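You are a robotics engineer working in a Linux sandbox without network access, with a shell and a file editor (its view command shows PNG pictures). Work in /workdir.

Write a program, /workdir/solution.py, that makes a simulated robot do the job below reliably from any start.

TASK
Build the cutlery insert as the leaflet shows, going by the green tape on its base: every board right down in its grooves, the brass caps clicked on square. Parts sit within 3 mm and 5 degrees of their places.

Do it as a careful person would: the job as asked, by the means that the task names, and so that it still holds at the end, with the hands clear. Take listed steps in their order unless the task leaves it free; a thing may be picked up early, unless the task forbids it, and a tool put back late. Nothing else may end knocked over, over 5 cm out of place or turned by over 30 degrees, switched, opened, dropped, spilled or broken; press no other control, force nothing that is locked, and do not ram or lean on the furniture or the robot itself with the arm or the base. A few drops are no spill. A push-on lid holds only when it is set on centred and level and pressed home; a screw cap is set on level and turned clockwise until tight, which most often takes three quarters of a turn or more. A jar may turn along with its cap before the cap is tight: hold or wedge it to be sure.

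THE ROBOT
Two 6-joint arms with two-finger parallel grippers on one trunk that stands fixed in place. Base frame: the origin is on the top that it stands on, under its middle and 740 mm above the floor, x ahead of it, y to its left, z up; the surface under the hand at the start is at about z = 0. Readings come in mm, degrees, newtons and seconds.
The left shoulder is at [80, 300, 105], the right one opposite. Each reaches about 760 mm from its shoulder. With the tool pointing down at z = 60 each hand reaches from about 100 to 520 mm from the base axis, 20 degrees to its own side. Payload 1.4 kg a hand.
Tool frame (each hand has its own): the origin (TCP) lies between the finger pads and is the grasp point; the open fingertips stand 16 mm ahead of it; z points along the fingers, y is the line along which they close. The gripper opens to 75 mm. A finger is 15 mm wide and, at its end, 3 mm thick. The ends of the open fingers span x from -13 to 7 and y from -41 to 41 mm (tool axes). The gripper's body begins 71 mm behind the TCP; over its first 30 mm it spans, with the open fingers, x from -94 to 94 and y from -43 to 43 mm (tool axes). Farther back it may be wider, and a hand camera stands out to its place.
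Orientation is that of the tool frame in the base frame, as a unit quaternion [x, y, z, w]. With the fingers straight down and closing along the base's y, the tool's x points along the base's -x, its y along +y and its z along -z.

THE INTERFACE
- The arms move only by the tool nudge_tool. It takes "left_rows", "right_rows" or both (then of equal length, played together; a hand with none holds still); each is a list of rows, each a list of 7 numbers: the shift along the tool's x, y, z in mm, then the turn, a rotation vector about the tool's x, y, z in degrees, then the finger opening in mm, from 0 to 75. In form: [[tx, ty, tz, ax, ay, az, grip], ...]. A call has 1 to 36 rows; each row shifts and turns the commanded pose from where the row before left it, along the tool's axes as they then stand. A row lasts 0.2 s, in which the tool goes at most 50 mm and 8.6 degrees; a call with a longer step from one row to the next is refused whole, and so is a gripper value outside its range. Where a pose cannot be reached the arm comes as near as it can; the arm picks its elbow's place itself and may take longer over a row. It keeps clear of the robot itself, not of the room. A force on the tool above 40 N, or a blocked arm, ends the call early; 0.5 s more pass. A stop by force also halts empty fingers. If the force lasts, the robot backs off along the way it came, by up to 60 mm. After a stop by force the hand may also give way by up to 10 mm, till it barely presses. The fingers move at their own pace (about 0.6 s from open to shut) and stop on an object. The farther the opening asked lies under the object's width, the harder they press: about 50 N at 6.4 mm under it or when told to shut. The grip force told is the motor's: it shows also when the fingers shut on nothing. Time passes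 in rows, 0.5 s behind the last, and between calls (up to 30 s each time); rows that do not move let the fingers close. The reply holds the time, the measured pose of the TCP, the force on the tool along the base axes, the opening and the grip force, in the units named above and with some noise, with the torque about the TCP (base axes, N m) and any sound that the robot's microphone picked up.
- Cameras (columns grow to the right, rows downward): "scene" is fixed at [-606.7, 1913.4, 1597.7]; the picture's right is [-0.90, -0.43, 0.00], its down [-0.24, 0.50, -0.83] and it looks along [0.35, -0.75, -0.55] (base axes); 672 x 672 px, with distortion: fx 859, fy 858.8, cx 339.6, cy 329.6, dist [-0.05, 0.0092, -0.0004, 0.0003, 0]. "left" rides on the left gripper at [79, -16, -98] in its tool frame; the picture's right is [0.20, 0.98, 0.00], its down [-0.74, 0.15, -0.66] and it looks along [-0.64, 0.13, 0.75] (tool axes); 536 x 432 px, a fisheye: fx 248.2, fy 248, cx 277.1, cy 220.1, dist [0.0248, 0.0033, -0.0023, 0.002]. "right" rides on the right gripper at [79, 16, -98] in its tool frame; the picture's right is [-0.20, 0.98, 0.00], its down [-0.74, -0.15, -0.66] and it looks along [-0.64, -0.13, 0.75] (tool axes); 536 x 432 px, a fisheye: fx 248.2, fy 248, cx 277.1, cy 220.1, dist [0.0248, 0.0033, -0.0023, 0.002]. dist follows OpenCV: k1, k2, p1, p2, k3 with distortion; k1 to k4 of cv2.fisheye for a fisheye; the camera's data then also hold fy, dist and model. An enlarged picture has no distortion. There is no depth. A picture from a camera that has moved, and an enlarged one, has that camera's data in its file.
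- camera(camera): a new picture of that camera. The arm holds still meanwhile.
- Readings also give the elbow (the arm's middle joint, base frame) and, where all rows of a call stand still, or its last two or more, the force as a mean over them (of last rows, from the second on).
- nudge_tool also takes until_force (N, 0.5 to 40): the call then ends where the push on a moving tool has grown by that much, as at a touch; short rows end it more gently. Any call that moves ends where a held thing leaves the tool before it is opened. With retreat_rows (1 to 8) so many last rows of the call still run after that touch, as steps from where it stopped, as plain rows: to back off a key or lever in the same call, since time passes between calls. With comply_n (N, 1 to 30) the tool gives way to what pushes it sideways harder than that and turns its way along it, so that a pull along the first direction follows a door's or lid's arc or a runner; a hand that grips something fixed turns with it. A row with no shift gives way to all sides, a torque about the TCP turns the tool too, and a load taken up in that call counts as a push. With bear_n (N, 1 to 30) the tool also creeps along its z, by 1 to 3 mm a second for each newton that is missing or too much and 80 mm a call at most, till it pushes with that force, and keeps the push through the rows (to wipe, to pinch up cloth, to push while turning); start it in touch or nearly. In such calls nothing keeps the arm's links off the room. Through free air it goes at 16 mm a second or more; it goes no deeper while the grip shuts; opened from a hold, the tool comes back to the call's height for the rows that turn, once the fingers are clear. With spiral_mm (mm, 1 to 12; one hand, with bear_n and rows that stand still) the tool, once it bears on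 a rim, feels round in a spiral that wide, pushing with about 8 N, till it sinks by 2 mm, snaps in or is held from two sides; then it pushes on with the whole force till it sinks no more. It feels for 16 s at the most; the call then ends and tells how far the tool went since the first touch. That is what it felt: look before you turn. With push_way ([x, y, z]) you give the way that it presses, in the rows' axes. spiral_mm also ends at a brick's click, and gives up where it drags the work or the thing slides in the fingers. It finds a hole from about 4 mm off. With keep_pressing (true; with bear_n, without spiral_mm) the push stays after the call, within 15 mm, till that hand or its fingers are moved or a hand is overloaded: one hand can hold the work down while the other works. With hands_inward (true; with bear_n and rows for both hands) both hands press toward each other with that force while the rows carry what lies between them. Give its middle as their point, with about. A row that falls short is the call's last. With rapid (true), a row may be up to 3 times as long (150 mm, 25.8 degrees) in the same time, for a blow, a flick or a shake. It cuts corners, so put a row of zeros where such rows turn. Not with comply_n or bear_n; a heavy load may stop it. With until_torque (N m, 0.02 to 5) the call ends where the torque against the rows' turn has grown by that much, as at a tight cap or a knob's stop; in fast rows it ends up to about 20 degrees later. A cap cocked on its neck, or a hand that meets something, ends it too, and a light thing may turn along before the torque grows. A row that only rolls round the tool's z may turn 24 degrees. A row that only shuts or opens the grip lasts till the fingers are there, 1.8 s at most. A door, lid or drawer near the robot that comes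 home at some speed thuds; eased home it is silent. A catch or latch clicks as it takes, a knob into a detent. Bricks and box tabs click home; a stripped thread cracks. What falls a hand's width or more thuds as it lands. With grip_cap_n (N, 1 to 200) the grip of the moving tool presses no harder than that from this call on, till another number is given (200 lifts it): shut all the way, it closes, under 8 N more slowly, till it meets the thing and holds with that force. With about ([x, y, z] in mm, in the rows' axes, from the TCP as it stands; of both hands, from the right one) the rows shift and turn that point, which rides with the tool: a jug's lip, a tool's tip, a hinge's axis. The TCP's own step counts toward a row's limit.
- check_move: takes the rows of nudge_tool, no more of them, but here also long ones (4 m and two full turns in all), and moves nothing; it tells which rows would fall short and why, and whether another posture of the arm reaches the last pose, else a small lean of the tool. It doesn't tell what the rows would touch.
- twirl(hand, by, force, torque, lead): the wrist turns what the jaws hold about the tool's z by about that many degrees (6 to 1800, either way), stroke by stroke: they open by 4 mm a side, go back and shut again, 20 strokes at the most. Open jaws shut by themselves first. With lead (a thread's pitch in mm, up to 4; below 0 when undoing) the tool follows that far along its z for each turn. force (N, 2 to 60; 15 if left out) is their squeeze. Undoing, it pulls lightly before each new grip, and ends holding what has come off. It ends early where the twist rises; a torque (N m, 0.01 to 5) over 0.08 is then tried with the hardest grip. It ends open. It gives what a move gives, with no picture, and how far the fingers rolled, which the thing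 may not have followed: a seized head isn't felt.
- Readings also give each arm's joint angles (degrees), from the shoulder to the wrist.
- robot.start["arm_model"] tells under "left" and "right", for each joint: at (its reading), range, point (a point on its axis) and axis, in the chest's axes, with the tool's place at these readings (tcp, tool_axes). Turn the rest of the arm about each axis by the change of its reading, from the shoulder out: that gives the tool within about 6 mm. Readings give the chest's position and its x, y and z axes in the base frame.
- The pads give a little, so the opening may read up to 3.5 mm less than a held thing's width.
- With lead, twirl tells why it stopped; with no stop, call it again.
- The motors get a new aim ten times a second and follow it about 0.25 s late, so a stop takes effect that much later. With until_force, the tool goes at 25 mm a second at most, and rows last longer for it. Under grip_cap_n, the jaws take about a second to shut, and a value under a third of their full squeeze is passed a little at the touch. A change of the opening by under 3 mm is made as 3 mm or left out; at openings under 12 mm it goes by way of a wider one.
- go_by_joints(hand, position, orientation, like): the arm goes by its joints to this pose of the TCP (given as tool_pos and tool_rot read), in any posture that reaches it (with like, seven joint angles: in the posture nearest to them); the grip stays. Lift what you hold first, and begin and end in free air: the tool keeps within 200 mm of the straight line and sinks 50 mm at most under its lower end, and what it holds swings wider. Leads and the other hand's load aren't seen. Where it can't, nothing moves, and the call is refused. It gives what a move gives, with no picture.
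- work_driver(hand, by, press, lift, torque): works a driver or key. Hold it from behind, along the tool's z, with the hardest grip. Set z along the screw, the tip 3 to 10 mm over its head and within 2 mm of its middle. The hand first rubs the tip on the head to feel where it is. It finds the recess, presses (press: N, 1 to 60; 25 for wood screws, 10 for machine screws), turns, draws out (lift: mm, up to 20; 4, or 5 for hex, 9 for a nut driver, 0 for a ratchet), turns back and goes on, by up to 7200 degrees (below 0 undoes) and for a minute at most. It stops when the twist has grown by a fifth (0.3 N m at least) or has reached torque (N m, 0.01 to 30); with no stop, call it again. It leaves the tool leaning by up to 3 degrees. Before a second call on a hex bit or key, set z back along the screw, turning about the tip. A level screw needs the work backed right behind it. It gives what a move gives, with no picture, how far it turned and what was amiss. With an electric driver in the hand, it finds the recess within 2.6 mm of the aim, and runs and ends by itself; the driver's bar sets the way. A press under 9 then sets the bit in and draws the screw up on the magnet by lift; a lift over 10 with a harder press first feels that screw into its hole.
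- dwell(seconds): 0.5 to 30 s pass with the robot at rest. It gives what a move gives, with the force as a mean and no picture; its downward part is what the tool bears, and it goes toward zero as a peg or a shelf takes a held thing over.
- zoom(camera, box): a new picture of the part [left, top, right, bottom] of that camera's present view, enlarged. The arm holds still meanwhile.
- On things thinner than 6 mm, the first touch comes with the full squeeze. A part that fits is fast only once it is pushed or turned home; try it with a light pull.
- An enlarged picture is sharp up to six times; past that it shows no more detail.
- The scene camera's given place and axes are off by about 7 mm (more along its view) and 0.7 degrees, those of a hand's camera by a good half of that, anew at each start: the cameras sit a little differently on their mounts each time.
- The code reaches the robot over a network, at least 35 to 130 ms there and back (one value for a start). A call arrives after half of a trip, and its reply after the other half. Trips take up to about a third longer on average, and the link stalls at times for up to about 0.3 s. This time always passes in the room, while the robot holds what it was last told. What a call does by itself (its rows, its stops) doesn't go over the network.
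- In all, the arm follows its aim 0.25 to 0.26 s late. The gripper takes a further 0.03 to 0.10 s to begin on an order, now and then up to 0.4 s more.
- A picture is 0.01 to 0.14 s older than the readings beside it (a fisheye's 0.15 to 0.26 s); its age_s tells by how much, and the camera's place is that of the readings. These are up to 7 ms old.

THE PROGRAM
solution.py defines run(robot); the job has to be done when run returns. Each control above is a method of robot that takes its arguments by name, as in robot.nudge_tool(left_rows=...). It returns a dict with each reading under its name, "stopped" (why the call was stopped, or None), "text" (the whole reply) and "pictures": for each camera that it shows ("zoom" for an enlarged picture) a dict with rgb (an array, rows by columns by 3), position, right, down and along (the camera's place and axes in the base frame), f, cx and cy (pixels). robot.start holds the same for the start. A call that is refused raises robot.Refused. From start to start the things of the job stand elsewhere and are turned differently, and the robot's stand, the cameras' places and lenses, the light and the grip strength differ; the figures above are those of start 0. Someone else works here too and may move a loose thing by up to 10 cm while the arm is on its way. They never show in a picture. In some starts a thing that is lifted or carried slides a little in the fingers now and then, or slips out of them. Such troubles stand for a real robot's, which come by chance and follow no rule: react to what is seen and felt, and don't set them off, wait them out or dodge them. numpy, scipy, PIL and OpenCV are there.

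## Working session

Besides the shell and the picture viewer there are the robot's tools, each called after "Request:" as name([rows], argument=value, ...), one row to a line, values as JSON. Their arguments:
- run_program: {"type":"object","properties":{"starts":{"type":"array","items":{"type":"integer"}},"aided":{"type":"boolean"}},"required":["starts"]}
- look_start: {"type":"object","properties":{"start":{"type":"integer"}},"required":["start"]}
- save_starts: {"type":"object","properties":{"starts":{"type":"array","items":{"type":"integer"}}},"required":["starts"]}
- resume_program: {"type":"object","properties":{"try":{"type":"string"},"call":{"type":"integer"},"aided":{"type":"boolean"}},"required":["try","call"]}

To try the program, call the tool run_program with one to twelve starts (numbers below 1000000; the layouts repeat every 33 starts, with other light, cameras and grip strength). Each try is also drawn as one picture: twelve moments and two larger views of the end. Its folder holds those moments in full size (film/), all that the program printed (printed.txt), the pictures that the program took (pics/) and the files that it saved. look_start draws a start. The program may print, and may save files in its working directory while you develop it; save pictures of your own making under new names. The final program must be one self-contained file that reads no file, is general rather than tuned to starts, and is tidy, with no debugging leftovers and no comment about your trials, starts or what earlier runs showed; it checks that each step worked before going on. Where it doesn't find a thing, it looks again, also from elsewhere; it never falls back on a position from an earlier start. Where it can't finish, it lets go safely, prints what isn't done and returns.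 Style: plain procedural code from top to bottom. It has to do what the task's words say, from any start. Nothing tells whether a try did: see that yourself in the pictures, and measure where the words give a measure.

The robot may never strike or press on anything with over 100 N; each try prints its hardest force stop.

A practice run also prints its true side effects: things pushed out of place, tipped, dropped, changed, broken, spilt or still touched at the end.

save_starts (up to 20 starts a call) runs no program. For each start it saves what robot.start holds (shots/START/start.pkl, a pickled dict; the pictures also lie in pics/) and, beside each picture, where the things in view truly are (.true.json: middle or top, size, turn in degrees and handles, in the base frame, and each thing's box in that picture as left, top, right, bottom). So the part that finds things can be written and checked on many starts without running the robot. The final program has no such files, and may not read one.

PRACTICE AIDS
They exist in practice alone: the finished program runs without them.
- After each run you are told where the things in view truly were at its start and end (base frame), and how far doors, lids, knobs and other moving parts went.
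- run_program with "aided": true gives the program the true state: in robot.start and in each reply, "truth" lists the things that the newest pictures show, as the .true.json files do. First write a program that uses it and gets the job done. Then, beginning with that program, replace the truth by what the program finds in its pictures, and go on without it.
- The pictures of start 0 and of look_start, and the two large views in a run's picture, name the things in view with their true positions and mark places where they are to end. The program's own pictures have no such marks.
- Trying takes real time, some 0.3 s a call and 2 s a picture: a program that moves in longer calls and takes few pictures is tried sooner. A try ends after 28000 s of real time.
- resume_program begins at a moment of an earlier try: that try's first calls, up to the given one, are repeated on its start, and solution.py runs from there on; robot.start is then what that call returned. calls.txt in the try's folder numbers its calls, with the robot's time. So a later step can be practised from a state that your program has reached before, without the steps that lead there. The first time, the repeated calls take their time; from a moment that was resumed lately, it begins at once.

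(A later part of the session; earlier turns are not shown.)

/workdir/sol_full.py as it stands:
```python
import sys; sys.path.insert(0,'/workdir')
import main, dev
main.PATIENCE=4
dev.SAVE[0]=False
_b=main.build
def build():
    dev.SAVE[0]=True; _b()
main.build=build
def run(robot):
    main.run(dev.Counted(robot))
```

```bash
cd /workdir && cat src/70_plan.py src/80_mend.py src/90_run.py; cat dev.py
```

```text
# ---------------------------------------------------------------- choosing hands, grips and resting places

def slat_slot(row, column):
    return upright(row * ROW, (1.5 - column) * COLUMN, FLOOR + 46, 90)


# The leaflet's steps, in the base's frame. Slat columns are counted from the tape, and row -1 is the tape's row.
STEPS = [("long wall", [upright(side * POST_X, 0, POST_TOP, side * 90) for side in (1, -1)]),
         ("short wall", [upright(0, side * POST_Y, POST_TOP, 90 + side * 90) for side in (1, -1)]),
         ("divider", [upright(0, k * COLUMN, FLOOR + 46, 0) for k in (0, 1, -1)]),
         ("slat", [slat_slot(1, 0), slat_slot(1, 1), slat_slot(1, 2), slat_slot(-1, 2)]),
         ("slat", [slat_slot(row, 3) for row in (1, 0, -1)]),
         ("cap", [upright(x, y, POST_TOP + 12, 0) for x in (POST_X, -POST_X) for y in (POST_Y, -POST_Y)])]
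SPARE_SLOTS = [slat_slot(0, 0), slat_slot(-1, 0), slat_slot(0, 1), slat_slot(-1, 1), slat_slot(0, 2)]
GRIP_PLACES = {"long wall": {-28: 0, 22: 4}, "short wall": {14: 0, -30: 3, 36: 3}, "divider": {14: 0, -30: 3, 36: 3, -88: 25},
               "slat": {0: 0, -20: 6}, "cap": {0: 0}}      # how far beyond a part's middle to grip it, and the cost of that
EXTRA_MOVE = 100


def grip_choices(kind):
    """Costs and poses (the tool in the part's frame) of the grips on a part."""
    yaws, pitches = ((0, 90, 180, 270), range(0, 49, 3)) if kind == "cap" else ((0, 180), range(-10, 35, 4))
    return [(cost + abs(pitch - 6) / 3 + (pitch < 0) * 3 + max(pitch - 25, 0),
             upright(0, 0, pitch / 13 - 8 if kind == "cap" else -22, yaw) @ shift(along) @ turn(y=180 - pitch) @ shift(z=-16))
            for yaw in yaws for pitch in pitches for along, cost in GRIP_PLACES[kind].items()]


def side_grip_choices(kind):
    """Grips from any side but the top, which leave room for the other hand's fingers at the top."""
    sides = [turn(x=angle) for angle in (90, -90, 180)] + [turn(y=angle) for angle in (90, -90) if kind == "cap"]
    places = {"cap": {0: 0}, "slat": {26: 0}}.get(kind, {14: 0, 50: 4, -8: 4})
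    grips = []
    for side, yaw, along, pitch in itertools.product(sides, range(0, 360, 90 if kind == "cap" else 180), places, range(-10, 35, 4)):
        thickness = np.abs(side[:3, 2]) @ SIZE[kind]
        depth = min(thickness - 2 - abs(pitch) / 9, 7.5 if kind == "cap" else 22)
        grips.append((places[along] + abs(pitch) / 2, shift(z=-SIZE[kind][2] / 2) @ side @ turn(z=yaw)
                      @ shift(along, 0, thickness / 2 - depth) @ turn(y=180 - pitch) @ shift(z=-16)))
    return grips


GRIPS = {kind: grip_choices(kind) for kind in SIZE}
SIDE_GRIPS = {kind: side_grip_choices(kind) for kind in SIZE}
LEANS = (0, 8, -8, 16, -16, 24, -24, 32, -32, 40, -40)


def leaning(kind, grip, lean):
    """The grip leant sideways about the fingertips, which a board will follow as the fingers shut; on a cap, turned askew."""
    tips, axis = apply(grip, (0, 0, 8)), np.array((0, 0, 1) if kind == "cap" else (grip[1, 1], -grip[0, 1], 0))
    return shift(*tips) @ turn(*lean * axis) @ shift(*-tips) @ grip


def lean_cost(kind, lean):
    """A cap that is taken askew has to be put down and taken again."""
    return 0.8 * EXTRA_MOVE if kind == "cap" and lean else 2 * abs(lean)


def strain(hand, width, T, rise, solids):
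    """The cost of having the tool at T and lifting it from there; infinite where that cannot be done."""
    angle = leeway(hand, T)
    if angle < 0.5 or (angle := min(angle, leeway(hand, shift(z=rise) @ T))) < 0.5:
        return np.inf
    balls = placed(OPEN_GRIPPER[width], T)
    rooms = np.sort(gaps(balls, solids))[:2]
    return np.inf if rooms[0] < 1.5 else 20 / (angle + 0.5) + (20, 120) @ (1 / rooms) + max(0, 30 - gap(balls, W.body))


def grip_costs(kind, T, solids, rise, leans=(0,)):
    """For each hand and grip: the least cost at a part in pose T, and the lean that goes with it."""
    costs = np.array([[[strain(hand, SIZE[kind][1], T @ leaning(kind, grip, lean), rise, solids[hand]) + lean_cost(kind, lean)
                        for lean in leans]
                       for _, grip in GRIPS[kind]] for hand in SIDE])
    return costs.min(2), np.take(leans, costs.argmin(2))


def slot_costs(kind, slot, solids, rise):
    """For each hand and grip: the cost of putting a part into this slot, with room for the push that it may need."""
    costs = grip_costs(kind, base_pose() @ slot, solids, rise)[0]
    for h, g in np.argwhere(np.isfinite(costs)):
        hand, (own, grip) = list(SIDE)[h], GRIPS[kind][g]
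        q = pressing_joints(hand, base_pose() @ slot @ grip, 26 if kind == "cap" else 8)
        aim, key = shift(-4) @ command(hand, q), (hand, *np.round(slot @ grip, 2).ravel())
        if key not in W.jammed:
            W.jammed[key] = gap(placed(OPEN_GRIPPER[SIZE[kind][1]], aim), W.body) < 35 and meets_body(hand, aim)
        costs[h, g] += own + 2 * max(0, -joint_room(q)) + 1.5 * EXTRA_MOVE * W.jammed[key]
    return costs


def resting_places(part):
    """Poses, in the base's frame, where a part may be left for the other hand or another grip."""
    kind = part.kind
    if kind == "slat":
        taken = [other.pose[:3, 3] for other in W.parts if other is not part]
        return [T @ turn(z=yaw) for T in SPARE_SLOTS for yaw in ALIKE[kind]
                if norm(np.subtract(taken, T[:3, 3]), axis=1).min() > 20]
    solids = obstacles("left", but=[part], arms=False)
    places = []
    spots = [(x, y, FLOOR) for x in (-70, 0, 70) for y in (-130, -40, 0, 40, 130) if kind != "cap"]
    spots += [(*apply(inv(base_pose()), (x, y, 0))[:2], 0) for x in range(130, 520, 40) for y in range(-480, 481, 60)]
    for (x, y, floor), yaw in itertools.product(spots, range(0, 360, 30)):
        T = upright(x, y, floor + SIZE[kind][2], yaw)
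        outline = part_balls(kind, T)[1::2]
        if floor:
            flat = (np.abs(outline[:, :2]) < (POST_X + 6, POST_Y + 6)).all()
        else:
            flat = under(apply(base_pose(), outline[:, :3]), W.bare).all()
        if flat and gap(placed(outline, shift(z=24 - T[2, 3]) @ base_pose()), solids) > 14:
            places.append(T)
    return places


def choose_move(kind, slots, allowed):
    """The next move towards filling one of the allowed slots: part, hand, grip, lean and where to put it."""
    parts = [part for part in W.parts if part.kind == kind and not part.slot]
    if len(parts) < len(slots):
        raise Trouble("a %s is missing" % kind)
    own = np.array([cost for cost, _ in GRIPS[kind]])
    rise = SIZE[kind][2] + 12
    sources = []
    for part in parts:
        solids = {hand: obstacles(hand, but=[part], arms=False) for hand in SIDE}
        sources.append(grip_costs(kind, pose_of(part), solids, rise - 10))
        if sources[-1][0].min() > 25:
            sources[-1] = grip_costs(kind, pose_of(part), solids, 20, LEANS)
    solids = {hand: obstacles(hand, but=[part for part in parts if part.parked], arms=False) for hand in SIDE}
    targets = [[slot @ turn(z=yaw) for yaw in ALIKE[kind]] for slot in slots]
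    ends = np.array([[slot_costs(kind, T, solids, rise) for T in alike] for alike in targets])
    direct = np.array([[(source + end).min() for end in ends] for source, _ in sources])
    tries = np.array([part.tries for part in parts])[:, None]
    table = np.minimum(direct, EXTRA_MOVE + np.array([min(source.min(), 1e3) for source, _ in sources])[:, None]) + 30 * tries
    pairs = [(table[i, j] - 200 * parts[i].parked, i, j) for i, j in zip(*linear_sum_assignment(table)) if j < allowed]
    _, i, j = min(pairs)
    part, (source, leans) = parts[i], sources[i]
    source = source + W.chance.uniform(0, 6 * part.tries, source.shape)
    places, costs = targets[j], ends[j]
    if direct[i, j] > EXTRA_MOVE:
        rests = resting_places(part)
        solids = {hand: obstacles(hand, but=[part], arms=False) for hand in SIDE}
        at_rest = np.array([grip_costs(kind, base_pose() @ T, solids, rise)[0] for T in rests]).reshape(-1, *source.shape)
        onward = ends[j].min(0)
        for _ in range(2):
            via = at_rest + own + EXTRA_MOVE + (at_rest + onward).min(axis=(1, 2), keepdims=True)
            onward = np.minimum(onward, via.min(0, initial=np.inf))
        places, costs = places + rests, np.concatenate([costs, via])
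    k, h, g = np.unravel_index(np.argmin(source + costs), costs.shape)
    if not np.isfinite(source[h, g] + costs[k, h, g]):
        raise Trouble("neither hand can bring a %s to its place" % kind)
    LOG("plan", kind, pose_of(part)[:3, 3], list(SIDE)[h], "grip", untwist(GRIPS[kind][g][1] @ shift(z=16))[:3], np.degrees(np.arcsin(GRIPS[kind][g][1][2, 0])), "lean", leans[h, g], "to", places[k][:3, 3], heading(places[k]), "cost", source[h, g], costs[k, h, g])
    return SimpleNamespace(part=part, hand=list(SIDE)[h], grip=GRIPS[kind][g][1], lean=leans[h, g], place=places[k],
                           slot=j if k < len(targets[j]) else None)


# ---------------------------------------------------------------- making good a fall

def choose_lift(part):
    """The hand, grip and lean with which to lift a toppled part, or None."""
    kind, T = part.kind, pose_of(part)
    ground = W.bare | footprint("base", base_pose(), 0)
    options = []
    for hand in SIDE:
        solids = obstacles(hand, but=[part], arms=False)
        for grips, leans, extra in ((GRIPS, LEANS, 0), (SIDE_GRIPS, (0,), EXTRA_MOVE)):
            for (cost, grip), lean in itertools.product(grips[kind], leans):
                width, reach = width_of(kind, grip), leaning(kind, grip, lean)
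                cost += extra + lean_cost(kind, lean) + strain(hand, width, T @ reach, 30, solids)
                if np.isfinite(cost):
                    cost += sum(strain(hand, width, T @ shift(*by * way_out(grip)) @ reach, 0, solids) for by in HOVERS) / 4
                    low = placed(OPEN_GRIPPER[width], T @ reach)
                    cost += 3 * np.sum(~under(low[low[:, 2] < 16], ground)) + 40 * (1 + (T @ reach)[2, 2])
                    options.append((cost + W.chance.uniform(0, 8) * part.tries, hand, grip, lean))
    cost, *choice = min(options, key=lambda option: option[0], default=[np.inf])
    LOG("lift", cost, *([choice[0], untwist(T @ choice[1]), way_out(choice[1]), choice[2]] if choice else []))
    return choice if np.isfinite(cost) else None


def choose_meeting(giver):
    """The pose at which to offer the held part, and the grip with which the other hand takes it."""
    part, taker = W.held[giver], other_hand(giver)
    kind, hold = part.kind, inv(part.pose)
    widths = {giver: width_of(kind, hold), taker: SIZE[kind][1]}
    fingers = stacked(gripper_solids(hold, widths[giver]) + gripper_solids(hold, widths[giver] + PLAY))
    rooms = [gap(placed(OPEN_GRIPPER[widths[taker]], grip), fingers) for _, grip in GRIPS[kind]]
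    grips = sorted(((cost + 40 / room, grip) for (cost, grip), room in zip(GRIPS[kind], rooms) if room > 2), key=lambda each: each[0])

    def ease(hand, T, grip):
        return min(leeway(hand, T @ shift(*by * way_out(grip)) @ grip) for by in (0, 70))

    options = []
    for turned in Rotation.random(5000, W.chance).as_rotvec(degrees=True):
        T = shift(*W.chance.uniform((250, -90, 170), (430, 90, 290))) @ turn(*turned)
        if leeway(giver, T @ hold) > 6 and ease(giver, T, hold) > 6:
            for cost, grip in grips[:6]:
                spare = min(ease(giver, T, hold), ease(taker, T, grip))
                if spare > 6:
                    options.append((cost + 100 / spare + 8 * ((T @ hold)[2, 2] + (T @ grip)[2, 2]), T, grip))
    solids = obstacles(giver, arms=False)
    for cost, T, grip in sorted(options, key=lambda option: option[0]):
        tools = {giver: T @ hold, taker: T @ grip}
        arms = {hand: joints_for(hand, tools[hand]) for hand in SIDE}
        balls = {hand: np.vstack([placed(OPEN_GRIPPER[widths[hand]], tools[hand]), arm_balls(hand, arms[hand])[2:]]) for hand in SIDE}
        balls = {hand: np.vstack([balls[hand], part_balls(kind, T)]) for hand in SIDE}
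        if min(min(gap(balls[hand], solids) - 20, gap(balls[hand], stacked(arm_solids(other_hand(hand), arms[other_hand(hand)]))))
               for hand in SIDE) > 15:
            LOG("meeting", cost, len(options), untwist(T), untwist(grip @ shift(z=16)), arms[giver], arms[taker])
            return T, grip
    raise Trouble("the hands cannot pass a %s between them" % kind)


def hand_over(giver):
    """Passes a part that is held by its side to the other hand, which takes it by its top."""
    part, taker = W.held[giver], other_hand(giver)
    hold = inv(part.pose)
    T, grip = choose_meeting(giver)
    use(giver)
    travel(giver, T @ hold, exact=True)
    see_held(giver, [shoot(giver, part_window(giver, part))])
    take_hold(taker, part, grip)
    move(giver, [], width_of(part.kind, hold) + PLAY)
    move(giver, straight(giver, tool(giver) @ inv(hold) @ shift(*70 * way_out(hold)) @ hold, 8))
    use(taker)
    see_held(taker, [shoot(taker, part_window(taker, part))])


def put_down(hand):
    """Leaves the held part upright at a resting place."""
    part = W.held[hand]
    if way_out(inv(part.pose))[2] < 1:
        hand_over(hand)
        hand = other_hand(hand)
    solids, here = obstacles(hand, arms=False), apply(inv(base_pose()), tool(hand)[:3, 3])
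    options = [(strain(hand, SIZE[part.kind][1], base_pose() @ T @ shift(z=5) @ inv(part.pose), 55, solids) + norm(T[:3, 3] - here) / 100, T)
               for T in resting_places(part)]
    cost, place = min(options, key=lambda option: option[0], default=(np.inf, None))
    if not np.isfinite(cost):
        raise Trouble("there is nowhere to put a %s" % part.kind)
    LOG("put down", cost, place[:3, 3], heading(place))
    leave_at(hand, place)


# ---------------------------------------------------------------- the job

PATIENCE = 30    # mishaps that are made good before the job is given up


def open_slots(kind, first):
    """The empty slots of this kind, from the given step on."""
    filled = [part.slot for part in W.parts]
    return [(step, k) for step in range(first, len(STEPS)) for k in range(len(STEPS[step][1]))
            if STEPS[step][0] == kind and (step, k) not in filled]


def advance(step):
    """Moves one part towards a slot of this step, or stands one up that has toppled."""
    kind = STEPS[step][0]
    search([kind])
    for part in W.parts:
        if pose_of(part)[2, 2] < 0.97 and (lift := choose_lift(part)):
            pick(lift[0], part, *lift[1:])
            return put_down(lift[0])
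    slots = open_slots(kind, step)
    plan = choose_move(kind, [STEPS[s][1][k] for s, k in slots], sum(s == step for s, _ in slots))
    pick(plan.hand, plan.part, plan.grip, plan.lean)
    if askew(plan.hand, kind):
        return put_down(plan.hand)
    if plan.slot is None:
        return leave_at(plan.hand, plan.place)
    insert(plan.hand, plan.place)
    plan.part.slot = slots[plan.slot]


def retreat(hand, T):
    """Goes straight to T, or by the joints where one of them is at its end."""
    try:
        move(hand, straight(hand, T, 8))
    except Trouble as trouble:
        if "out of reach" not in str(trouble):
            raise
        anchor(hand, T)


def back_off():
    """Brings both hands into free air, and notes what they no longer hold."""
    for hand in sorted(SIDE, key=lambda hand: W.held[hand] is not None):
        part = W.held[hand]
        if part and not grips_width(hand, part.kind, inv(part.pose)):
            lose(part, None)
        if not W.held[hand] and W.opening[hand] < 20:
            move(hand, [], min(W.reading[hand + "_opening"] + PLAY, 75))
        if not W.held[hand] and gap(placed(gripper_balls(W.opening[hand]), tool(hand)), obstacles(hand)) < 20:
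            retreat(hand, tool(hand) @ shift(z=-35))
        if tool(hand)[2, 3] < 125:
            retreat(hand, shift(z=130 - tool(hand)[2, 3]) @ tool(hand))
        anchor(hand, tool(hand))


def persevere(action, *arguments):
    """Does an action. After a mishap it frees both hands and tries again."""
    for count in itertools.count():
        try:
            if count:
                back_off()
                for hand in SIDE:
                    if part := W.held[hand]:
                        part.refusals += 1
                        (put_down if part.refusals < 4 else set_free)(hand)
            return action(*arguments)
        except (Trouble, W.robot.Refused) as trouble:
            print(trouble)
            LOG("TROUBLE", trouble)
            W.mishaps += 1
            if W.mishaps > PATIENCE:
                raise


def build():
    for step, (kind, _) in enumerate(STEPS):
        while any(s == step for s, _ in open_slots(kind, step)):
            CHECKPOINT()
            persevere(advance, step)


def set_free(hand):
    """Lowers what the hand holds until it rests on whatever is below, and lets it go."""
    if W.held[hand]:
        down = [*-7 * tool(hand)[2, :3], 0, 0, 0, W.opening[hand]]
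        W.reading = W.robot.nudge_tool(**{hand + "_rows": [down] * 36}, until_force=8)
        W.aim[hand] = read_pose(hand)
        lose(W.held[hand], None)
        move(hand, [], min(W.reading[hand + "_opening"] + PLAY, 75))
        retreat(hand, shift(z=70) @ tool(hand))


def withdraw():
    """Empties both hands and takes them to their rests."""
    for action, *arguments in [(back_off,), *itertools.product((set_free, use), SIDE)]:
        try:
            action(*arguments)
        except (Trouble, W.robot.Refused) as trouble:
            print(trouble)


def run(robot):
    setup(robot)
    try:
        persevere(explore)
        persevere(search, SIZE)
        build()
    except (Trouble, robot.Refused):
        print("giving up")
    withdraw()
    left = ["%d x %s" % (len(open_slots(kind, 0)), kind) for kind in SIZE if open_slots(kind, 0)]
    print("not fitted: " + ", ".join(left) if left else "the insert is built")
"""development helpers: logging and overlays"""
import numpy as np, cv2, pickle, os, time
import main as M
np.set_printoptions(precision=2,suppress=True,linewidth=220)
N=[0];T0=time.time();SAVE=[True]
def overlay(view,scene,others=()):
    im=np.ascontiguousarray(view.rgb[...,::-1]).copy()
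    if scene:
        e=M.visible_edges(view,list(scene),list(others))
        for p in e.pixels: cv2.circle(im,(int(p[0]*8),int(p[1]*8)),5,(0,0,255),-1,cv2.LINE_AA,3)
    return im
def fmt(a):
    if isinstance(a,M.SimpleNamespace) and hasattr(a,'share'): return 'share %.2f n %.0f sd %s'%(a.share,a.count,np.sqrt(np.abs(np.diag(a.cov))))
    if isinstance(a,float): return '%.2f'%a
    return str(a).replace('np.float64','').replace('np.float32','')
def LOG(*a,views=None,scene=None,others=(),mark=None):
    tag=''
    if views and SAVE[0]:
        N[0]+=1;os.makedirs('ov',exist_ok=True);tag='[%03d]'%N[0]
        im=np.hstack([cv2.resize(overlay(v,scene,others),(536,536),interpolation=cv2.INTER_AREA) for v in views])
        if mark is not None: cv2.circle(im,(int(mark[0]),int(mark[1])),5,(0,0,255),-1)
        cv2.imwrite('ov/%03d.jpg'%N[0],im,[cv2.IMWRITE_JPEG_QUALITY,88])
    with open('log.txt','a') as f: print('%.0f'%M.W.reading.get('t',0),tag,*[fmt(x) for x in a],file=f)
M.LOG=LOG
CALLS=[0];LAST=[];TRUTH={}
class Counted:
    def __init__(s,r): s.r=r;s.start=r.start;s.Refused=r.Refused
    def __getattr__(s,n):
        f=getattr(s.r,n)
        def g(**k):
            CALLS[0]+=1;r=f(**k)
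            for t in r.get('truth') or []: TRUTH[(t['name'],tuple(t['centre']))]=t
            if r.get('truth') and n=='zoom': LAST[:]=r['truth']
            return r
        return g
def CHECKPOINT():
    os.makedirs('ck',exist_ok=True)
    d={k:v for k,v in vars(M.W).items() if k not in('robot',)}
    d['reading']={k:v for k,v in d['reading'].items() if k not in('pictures',)}
    pickle.dump(d,open('ck/%04d.pkl'%CALLS[0],'wb'));LOG('checkpoint',CALLS[0],'real %.0f'%(time.time()-T0))
def restore(robot,path):
    vars(M.W).update(pickle.load(open(path,'rb')));M.W.body=M.stacked(M.body());vars(M.W).setdefault('jammed',{});[vars(p).setdefault('refusals',0) for p in M.W.parts];M.W.robot=Counted(robot);CALLS[0]=int(os.path.basename(path)[:4])
M.CHECKPOINT=CHECKPOINT

def DUMP(views,name='survey.pkl'):
    d={k:v for k,v in vars(M.W).items() if k not in(('robot','lens','bare','bench') if name.startswith('look') else ('robot',))}
    d['reading']={k:v for k,v in d['reading'].items() if k not in('pictures',)}
    os.makedirs('dump',exist_ok=True)
    pickle.dump((views,list(LAST if name.startswith('look') else TRUTH.values()),d),open('dump/'+name,'wb'))
M.DUMP=DUMP

def status(hand, text, T):
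    W=M.W
    LOG(text, M.untwist(M.inv(T) @ M.tool(hand)), "F", np.array(W.reading[hand + "_contact_force"]), W.reading[hand + "_opening"], W.reading["text"].partition("heard:")[2])
M.status=status

NAME={'long wall':'long oak wall','short wall':'short oak wall','divider':'walnut divider','slat':'beech slat','cap':'brass corner cap'}
def TRUE(part):
    W=M.W;c=[t for t in LAST if t['name']==NAME[part.kind]]
    if not c: return '-'
    p=M.pose_of(part)[:3,3];t=min(c,key=lambda t:M.norm(p[:2]-t['centre'][:2]))
    return '%s y%s t%s'%([int(x) for x in t['centre']],t['yaw'],t['tilt']) if M.norm(p[:2]-t['centre'][:2])<30 else '-'
M.TRUE=TRUE

def pointing(x, y, z, yaw, pitch=0.0, roll=0.0):
    return M.upright(x, y, z, yaw) @ M.turn(y=180 - pitch) @ M.turn(x=roll)
```

```bash
cd /workdir && sed -i 's/PATIENCE=4/PATIENCE=10/' sol_full.py && cp sol_full.py solution.py && cp -r src src_031
```

```text
(no output)
```

Request:
run_program(starts=[17,7], aided=true)

```text
start 17: the program ran to its end; ended at 1639 s after 992 calls; force stops 1, the hardest at 41 N; side effects: none; picture: runs/031_start17/film.png
truly, at the start (base frame, mm): long oak wall middle [365.0, 12.0, 29.0], turned 0.0 degrees; short oak wall middle [320.0, 98.0, 29.0], turned 0.0 degrees; long oak wall middle [365.0, 55.0, 29.0], turned 0.0 degrees; short oak wall middle [320.0, 141.0, 29.0], turned 0.0 degrees; walnut divider middle [656.0, 160.0, 23.0], turned 87.0 degrees; walnut divider middle [41.0, -525.0, 23.0], turned 63.0 degrees; walnut divider middle [464.0, -730.0, 23.0], turned -2.0 degrees; beech slat middle [210.0, -645.0, 27.0], turned -90.0 degrees; beech slat middle [254.0, -645.0, 27.0], turned -90.0 degrees; beech slat middle [298.0, -645.0, 27.0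], turned -90.0 degrees; beech slat middle [342.0, -645.0, 27.0], turned -90.0 degrees; beech slat middle [386.0, -645.0, 27.0], turned -90.0 degrees; beech slat middle [430.0, -645.0, 27.0], turned -90.0 degrees; beech slat middle [474.0, -645.0, 27.0], turned -90.0 degrees; brass corner cap middle [502.0, 122.0, 6.0], turned 159.0 degrees; brass corner cap middle [528.0, 193.0, 6.0], turned -23.0 degrees
truly, at the end (base frame, mm): long oak wall middle [211.0, -251.0, 33.0], turned -90.0 degrees; short oak wall middle [340.0, -63.0, 33.0], turned 180.0 degrees; long oak wall middle [467.0, -252.0, 33.0], turned 90.0 degrees; short oak wall middle [339.0, -439.0, 33.0], turned 0.0 degrees; walnut divider middle [339.0, -157.0, 31.0], turned 180.0 degrees; walnut divider middle [339.0, -345.0, 31.0], turned 180.0 degrees; walnut divider middle [339.0, -251.0, 31.0], turned 0.0 degrees; beech slat middle [279.0, -298.0, 31.0], turned 90.0 degrees; beech slat middle [399.0, -298.0, 31.0], turned 90.0 degrees; beech slat middle [279.0, -392.0, 31.0], turned -90.0 degrees; beech slat middle [399.0, -204.0, 31.0], turned 90.0 degrees; beech slat middle [399.0, -393.0, 31.0], turned -90.0 degrees; beech slat middle [399.0, -111.0, 31.0], turned 90.0 degrees; beech slat middle [339.0, -393.0, 31.0], turned -91.0 degrees; brass corner cap middle [212.0, -63.0, 65.0], turned 179.0 degrees; brass corner cap middle [468.0, -63.0, 65.0], turned 0.0 degrees
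stopped in row 8 (right hand): the force on the tool passed its limit at 41 N (the readings are from after the stop); the commanded pose is now the measured one
a short wall stands otherwise than was planned for
a short wall stands otherwise than was planned for
neither hand can bring a cap to its place
neither hand can bring a cap to its place
neither hand can bring a cap to its place
neither hand can bring a cap to its place
neither hand can bring a cap to its place
neither hand can bring a cap to its place
neither hand can bring a cap to its place
neither hand can bring a cap to its place
giving up
not fitted: 1 x cap

start 7: the program ran to its end; ended at 1862 s after 1121 calls; force stops 0; side effects: none; picture: runs/031_start7/film.png
truly, at the start (base frame, mm): long oak wall middle [365.0, 162.0, 29.0], turned 0.0 degrees; short oak wall middle [320.0, 248.0, 29.0], turned 0.0 degrees; long oak wall middle [365.0, 205.0, 29.0], turned 0.0 degrees; short oak wall middle [320.0, 291.0, 29.0], turned 0.0 degrees; walnut divider middle [263.0, 332.0, 26.0], turned -3.0 degrees; walnut divider middle [320.0, -362.0, 27.0], turned 0.0 degrees; walnut divider middle [320.0, -405.0, 27.0], turned 0.0 degrees; beech slat middle [210.0, -495.0, 27.0], turned -90.0 degrees; beech slat middle [254.0, -495.0, 27.0], turned -90.0 degrees; beech slat middle [298.0, -495.0, 27.0], turned -90.0 degrees; beech slat middle [342.0, -495.0, 27.0], turned -90.0 degrees; beech slat middle [386.0, -495.0, 27.0], turned -90.0 degrees; beech slat middle [430.0, -495.0, 27.0], turned -90.0 degrees; beech slat middle [474.0, -495.0, 27.0], turned -90.0 degrees; brass corner cap middle [629.0, 190.0, 6.0], turned -28.0 degrees; brass corner cap middle [502.0, 290.0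, 6.0], turned -8.0 degrees
truly, at the end (base frame, mm): long oak wall middle [212.0, -100.0, 33.0], turned -90.0 degrees; short oak wall middle [342.0, -289.0, 33.0], turned 0.0 degrees; long oak wall middle [469.0, -100.0, 33.0], turned 90.0 degrees; short oak wall middle [340.0, 88.0, 33.0], turned -180.0 degrees; walnut divider middle [341.0, -6.0, 31.0], turned 0.0 degrees; walnut divider middle [342.0, -194.0, 31.0], turned 0.0 degrees; walnut divider middle [341.0, -100.0, 31.0], turned 0.0 degrees; beech slat middle [401.0, -53.0, 31.0], turned 90.0 degrees; beech slat middle [281.0, -147.0, 31.0], turned 90.0 degrees; beech slat middle [342.0, -242.0, 31.0], turned 90.0 degrees; beech slat middle [282.0, -241.0, 31.0], turned 90.0 degrees; beech slat middle [401.0, -147.0, 31.0], turned 90.0 degrees; beech slat middle [401.0, -242.0, 31.0], turned 90.0 degrees; beech slat middle [401.0, 41.0, 31.0], turned 90.0 degrees; brass corner cap middle [468.0, 88.0, 65.0], turned 0.0 degrees; brass corner cap middle [212.0, 87.0, 65.0], turned -90.0 degrees
stopped in row 6 (right hand): the held thing left the tool; the commanded pose is now the measured one
stopped in row 4 (left hand): the held thing left the tool; the commanded pose is now the measured one
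stopped in row 4 (right hand): the arm was blocked; the commanded pose is now the measured one
the hands cannot pass a cap between them
the hands cannot pass a cap between them
the hands cannot pass a cap between them
the insert is built
```

```bash
cd /workdir; cat lg.sh; ./lg.sh 031_start17 "plan|RETRY|TROUBLE|STOP|check |search|fallen|ASTRAY|lift|put down" 200
```

```text
#!/bin/sh
# lg.sh run pattern : compact log
awk '/checkpoint/{f=1} f' /workdir/runs/$1/log.txt | sed 's/ sd \[[^]]*\]//; s/  */ /g; s/\[ /[/g; s/ \]/]/g' | grep -E "$2" | cut -c1-${3:-190}
238 plan long wall [364.46 3.57 55.39] right grip [-28. 0. -22.] -6.00 lean 0 to [-128. 0. 58.] -90.00 cost 7.24 12.45
317 check [0.17 1.15 0.17] 0.74 true [212, -250, 33] y-90.0 t0
317 plan long wall [367.28 44.77 55.86] right grip [-28. 0. -22.] -10.00 lean 0 to [128. 0. 58.] 90.00 cost 7.81 7.77
370 STOP stopped in row 8 (right hand): the force on the tool passed its limit at 41 N (the readings are from after the stop); the commanded pose is now the measured one [] [4.3 24.9 87.6 60.4 79.4 -8
370 TROUBLE stopped in row 8 (right hand): the force on the tool passed its limit at 41 N (the readings are from after the stop); the commanded pose is now the measured one
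375 put down 5.02 [70. 0. 58.] 90.00
395 plan long wall [403.14 -264.87 58.] right grip [-28. 0. -22.] -2.00 lean 0 to [128. 0. 58.] 90.00 cost 5.45 7.67
435 check [0.17 0.45 0.8] 0.85 true [467, -251, 33] y90.0 t0
435 plan short wall [321.34 87.84 52.14] right grip [-14. 0. -22.] -2.00 lean 0 to [0. 188. 58.] 180.00 cost 10.06 7.42
483 check [0.26 0.57 0.73] 0.56 true [340, -63, 33] y180.0 t0
483 plan short wall [324.18 132.19 51.67] right grip [-30. 0. -22.] -26.00 lean 0 to [0. -188. 58.] 0.00 cost 4.43 15.76
489 TROUBLE a short wall stands otherwise than was planned for
494 plan short wall [267.91 136.5 53.05] right grip [14. 0. -22.] 10.00 lean 0 to [0. -188. 58.] 0.00 cost 6.60 21.80
505 TROUBLE a short wall stands otherwise than was planned for
509 plan short wall [328.27 131.96 53.55] right grip [-30. 0. -22.] -26.00 lean 0 to [0. -188. 58.] 0.00 cost 6.72 15.76
563 check [1.63 1.53 2.26] 0.49 true [339, -439, 33] y0.0 t0
563 plan divider [22.54 -531.96 47.19] right grip [-14. 0. -22.] -6.00 lean 0 to [0. -94. 54.] 180.00 cost 3.22 5.54
614 check [0.65 0.41 1.49] 0.65 true [340, -345, 31] y180.0 t0
614 plan divider [655.54 147.23 41.95] left grip [30. -0. -22.] -34.00 lean 32 to [0. 94. 54.] 180.00 cost 69.25 30.12
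687 check [1.07 0.74 0.33] 0.74 true [340, -157, 31] y-180.0 t0
687 plan divider [441.17 -749.43 49.1] right grip [88. -0. -22.] -30.00 lean 0 to [-176.5 374.64 46.] -90.00 cost 12.48 157.00
770 plan divider [169.97 120.14 46.] right grip [-14. 0. -22.] -14.00 lean 0 to [0. 0. 54.] 180.00 cost 5.53 8.08
816 check [0.15 0.25 0.15] 0.67 true [339, -251, 31] y0.0 t0
816 plan slat [190.59 -655.78 49.86] right grip [0. 0. -22.] -6.00 lean 0 to [-60. -47. 54.] -90.00 cost 6.61 7.58
866 check [0.22 0.4 0.28] 0.93 true [278, -298, 31] y90.0 t0
866 plan slat [234.72 -658.05 49.68] right grip [0. 0. -22.] -6.00 lean 0 to [60. -47. 54.] -90.00 cost 6.91 7.59
916 check [0.71 0.22 0.21] 0.84 true [400, -298, 31] y90.0 t0
916 plan slat [322.39 -658.61 48.57] right grip [0. 0. -22.] -10.00 lean 0 to [60. 47. 54.] -90.00 cost 9.38 8.71
967 check [0.18 0.79 0.29] 0.94 true [399, -204, 31] y90.0 t0
967 plan slat [411.43 -662.23 49.22] right grip [0. 0. -22.] -22.00 lean 0 to [60. 141. 54.] -90.00 cost 9.39 11.90
1027 check [0.75 0.8 0.18] 0.91 true [399, -111, 31] y90.0 t0
1027 plan slat [277.15 -657.08 48.78] right grip [0. 0. -22.] -6.00 lean 0 to [-60. -141. 54.] 90.00 cost 4.27 7.56
1074 check [0.26 1.87 1.07] 0.97 true [279, -392, 31] y-90.0 t0
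1074 plan slat [367.09 -660.78 48.5] right grip [0. 0. -22.] -14.00 lean 0 to [60. -141. 54.] 90.00 cost 4.54 10.05
1118 check [0.14 0.37 0.29] 0.84 true [399, -393, 31] y-90.0 t0
1118 plan slat [455.99 -664.72 49.35] right grip [0. 0. -22.] -30.00 lean 0 to [0. -141. 54.] 90.00 cost 11.14 21.06
1172 check [0.55 0.52 0.83] 0.90 true [339, -393, 31] y-91.0 t0
1172 plan cap [495.43 117.68 11.38] left grip [0. 0. -7.54] -6.00 lean 0 to [-128. 188. 70.] 90.00 cost 9.83 15.90
1235 check [0.9 0.19 1.11] 0.69 true [212, -63, 65] y179.0 t0
1235 plan cap [480.49 -531.61 11.95] right grip [0. 0. -6.62] -18.00 lean 0 to [128. -188. 70.] 0.00 cost 11.02 19.41
1291 check [1.31 0.19 0.82] 0.91 true -
1291 plan cap [517.89 197.76 11.79] left grip [0. 0. -5.69] -30.00 lean 0 to [128. 188. 70.] 90.00 cost 6.49 31.90
1355 check [0.05 0.87 0.1] 0.89 true [468, -63, 65] y0.0 t0
1355 TROUBLE neither hand can bring a cap to its place
1388 TROUBLE neither hand can bring a cap to its place
1423 TROUBLE neither hand can bring a cap to its place
1456 TROUBLE neither hand can bring a cap to its place
1489 TROUBLE neither hand can bring a cap to its place
1524 TROUBLE neither hand can bring a cap to its place
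1557 TROUBLE neither hand can bring a cap to its place
1590 TROUBLE neither hand can bring a cap to its place
```

```bash
cd /workdir && ./lg.sh 031_start7 "plan|RETRY|TROUBLE|STOP|check |search|fallen|ASTRAY|lift|put down|meeting" 200
```

```text
238 plan long wall [355.87 163.71 52.81] left grip [-28. 0. -22.] -6.00 lean 0 to [-128. 0. 58.] -90.00 cost 6.26 5.74
307 check [0.6 0.28 1.23] 0.77 true [212, -100, 33] y-90.0 t0
307 plan long wall [359.48 209.76 53.21] left grip [-28. 0. -22.] -14.00 lean 0 to [0. 0. 58.] -60.00 cost 6.37 123.86
352 plan long wall [334.92 -99.08 58.] right grip [-28. 0. -22.] -14.00 lean 0 to [128. 0. 58.] 90.00 cost 10.27 9.66
420 check [0.45 0.83 1.03] 0.88 true [468, -100, 33] y90.0 t0
420 plan short wall [310.68 253.28 51.47] left grip [14. 0. -22.] -14.00 lean 0 to [0. 40. 58.] -60.00 cost 8.16 119.15
480 plan short wall [334.26 -59.23 58.] right grip [14. 0. -22.] -6.00 lean 0 to [0. -188. 58.] 0.00 cost 8.07 5.07
514 STOP stopped in row 6 (right hand): the held thing left the tool; the commanded pose is now the measured one [] [34.6 18.7 86.8 73. 95.3 94.9] [340.53 -70.13 100.63] 0.00
514 TROUBLE stopped in row 6 (right hand): the held thing left the tool; the commanded pose is now the measured one
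519 search ['short wall'] [335.24 -59.96 104.06] 5
640 fallen short wall [337.62 -61.35 33.48] [-0. 0. 1.] -59.98
640 plan short wall [337.52 -61.42 58.48] right grip [14. 0. -22.] -6.00 lean 0 to [0. -188. 58.] 0.00 cost 5.46 5.07
699 check [3.15 2.01 6.16] 0.45 true [340, -288, 33] y0.0 t0
699 plan short wall [309.06 293.37 52.56] left grip [14. 0. -22.] -6.00 lean 0 to [-199.48 580.75 50.] 0.00 cost 6.99 112.97
754 plan short wall [130. 480. 50.] left grip [-14. 0. -22.] -6.00 lean 0 to [0. 188. 58.] 180.00 cost 4.28 5.24
807 check [0.67 0.19 0.89] 0.85 true [340, 88, 33] y-180.0 t0
807 plan divider [255.07 335.81 46.84] left grip [-14. 0. -22.] -6.00 lean 0 to [0. 94. 54.] 180.00 cost 5.27 6.53
854 check [0.1 0.54 1.03] 0.78 true [339, -6, 31] y0.0 t0
854 plan divider [316.92 -364.12 47.63] right grip [14. 0. -22.] -6.00 lean 0 to [0. -94. 54.] 0.00 cost 7.86 5.59
912 check [1.26 0.85 0.86] 0.59 true [341, -194, 31] y0.0 t0
912 plan divider [316.4 -406.04 48.56] right grip [14. 0. -22.] -6.00 lean 0 to [0. 0. 54.] 0.00 cost 6.30 5.74
958 check [0.09 0.26 0.57] 0.63 true [340, -100, 31] y0.0 t0
958 plan slat [249.15 -496.96 49.52] right grip [0. 0. -22.] -6.00 lean 0 to [-60. -47. 54.] -90.00 cost 8.84 7.36
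1012 check [0.26 0.48 0.44] 0.88 true [280, -147, 31] y90.0 t0
1012 plan slat [380.64 -495.99 49.23] right grip [0. 0. -22.] -6.00 lean 0 to [60. -47. 54.] -90.00 cost 8.68 7.74
1064 check [0.86 0.15 0.35] 0.80 true [401, -146, 31] y90.0 t0
1064 plan slat [204.06 -498. 48.99] right grip [0. 0. -22.] -6.00 lean 0 to [60. 47. 54.] -90.00 cost 3.55 8.60
1110 RETRY [-1.05 1.15]
1131 check [0.52 0.19 0.25] 0.83 true [400, -53, 31] y90.0 t0
1131 plan slat [471.5 -496.54 49.99] right grip [0. 0. -22.] -18.00 lean 0 to [60. 141. 54.] -90.00 cost 7.15 11.88
1183 check [0.51 0.36 0.32] 0.81 true [400, 41, 31] y90.0 t0
1183 plan slat [427.79 -496.15 50.33] right grip [0. 0. -22.] -6.00 lean 0 to [60. -141. 54.] -90.00 cost 4.30 7.64
1226 RETRY [-0.28 1.81]
1248 check [0.47 0.79 0.54] 0.92 true [400, -242, 31] y90.0 t0
1248 plan slat [294.16 -498.52 49.14] right grip [0. 0. -22.] -6.00 lean 0 to [0. -141. 54.] -90.00 cost 6.52 7.48
1302 check [0.54 0.56 0.35] 0.88 true [340, -242, 31] y90.0 t0
1302 plan slat [338.38 -498.49 48.62] right grip [0. 0. -22.] -6.00 lean 0 to [-60. -141. 54.] -90.00 cost 2.74 7.49
1356 check [0.39 0.51 0.54] 0.92 true [281, -241, 31] y90.0 t0
1356 plan cap [494.43 297.37 11.83] left grip [0. 0. -7.54] -6.00 lean 0 to [-128. 188. 70.] -90.00 cost 7.39 15.40
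1421 check [0.58 0.02 0.34] 0.76 true [212, 88, 65] y-90.0 t0
1421 plan cap [561.36 -417.97 11.53] right grip [0. 0. -6.85] -15.00 lean 0 to [-128. -188. 70.] 90.00 cost 9.62 19.50
1485 check [0.49 0.45 1.09] 0.82 true -
1485 plan cap [615.85 194.94 10.84] left grip [0. 0. -5.92] -27.00 lean 0 to [128. 188. 70.] 90.00 cost 19.55 24.29
1518 STOP stopped in row 4 (left hand): the held thing left the tool; the commanded pose is now the measured one [] [14.3 60. 30.5 69.8 85.7 -7.4] [567.06 170.23 46.8] 0.00
1518 TROUBLE stopped in row 4 (left hand): the held thing left the tool; the commanded pose is now the measured one
1525 search ['cap'] [573.67 167.02 35.08] 5
1604 fallen cap [579.27 193.11 6.] [-0. -0. 1.] 155.76
1604 plan cap [579.27 193.11 12.] left grip [0. 0. -6.38] -21.00 lean 0 to [128. 188. 70.] 180.00 cost 11.20 20.42
1651 check [1.13 0.19 0.58] 0.97 true [468, 88, 65] y0.0 t0
1651 plan cap [637.1 -363.56 12.28] right grip [0. 0. -4.54] -45.00 lean 0 to [128. -188. 70.] 90.00 cost 38.36 47.99
1704 STOP stopped in row 4 (right hand): the arm was blocked; the commanded pose is now the measured one [] [1.9 -7.4 141. -14.3 90.6 1.3] [449.93 -284.84 79.75] 27.00
1704 TROUBLE stopped in row 4 (right hand): the arm was blocked; the commanded pose is now the measured one
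1708 TROUBLE the hands cannot pass a cap between them
1712 TROUBLE the hands cannot pass a cap between them
1715 TROUBLE the hands cannot pass a cap between them
1727 search ['cap'] [468.95 -284.73 70.75] 5
1803 fallen cap [466.13 -286.92 62.12] [0.01 0. 1.] 3.01
1803 plan cap [466.07 -286.95 68.12] right grip [0. 0. -7.54] -6.00 lean 0 to [128. -188. 70.] 180.00 cost 20.14 21.40
1852 check [0.52 0.35 0.68] 0.75 true -
```

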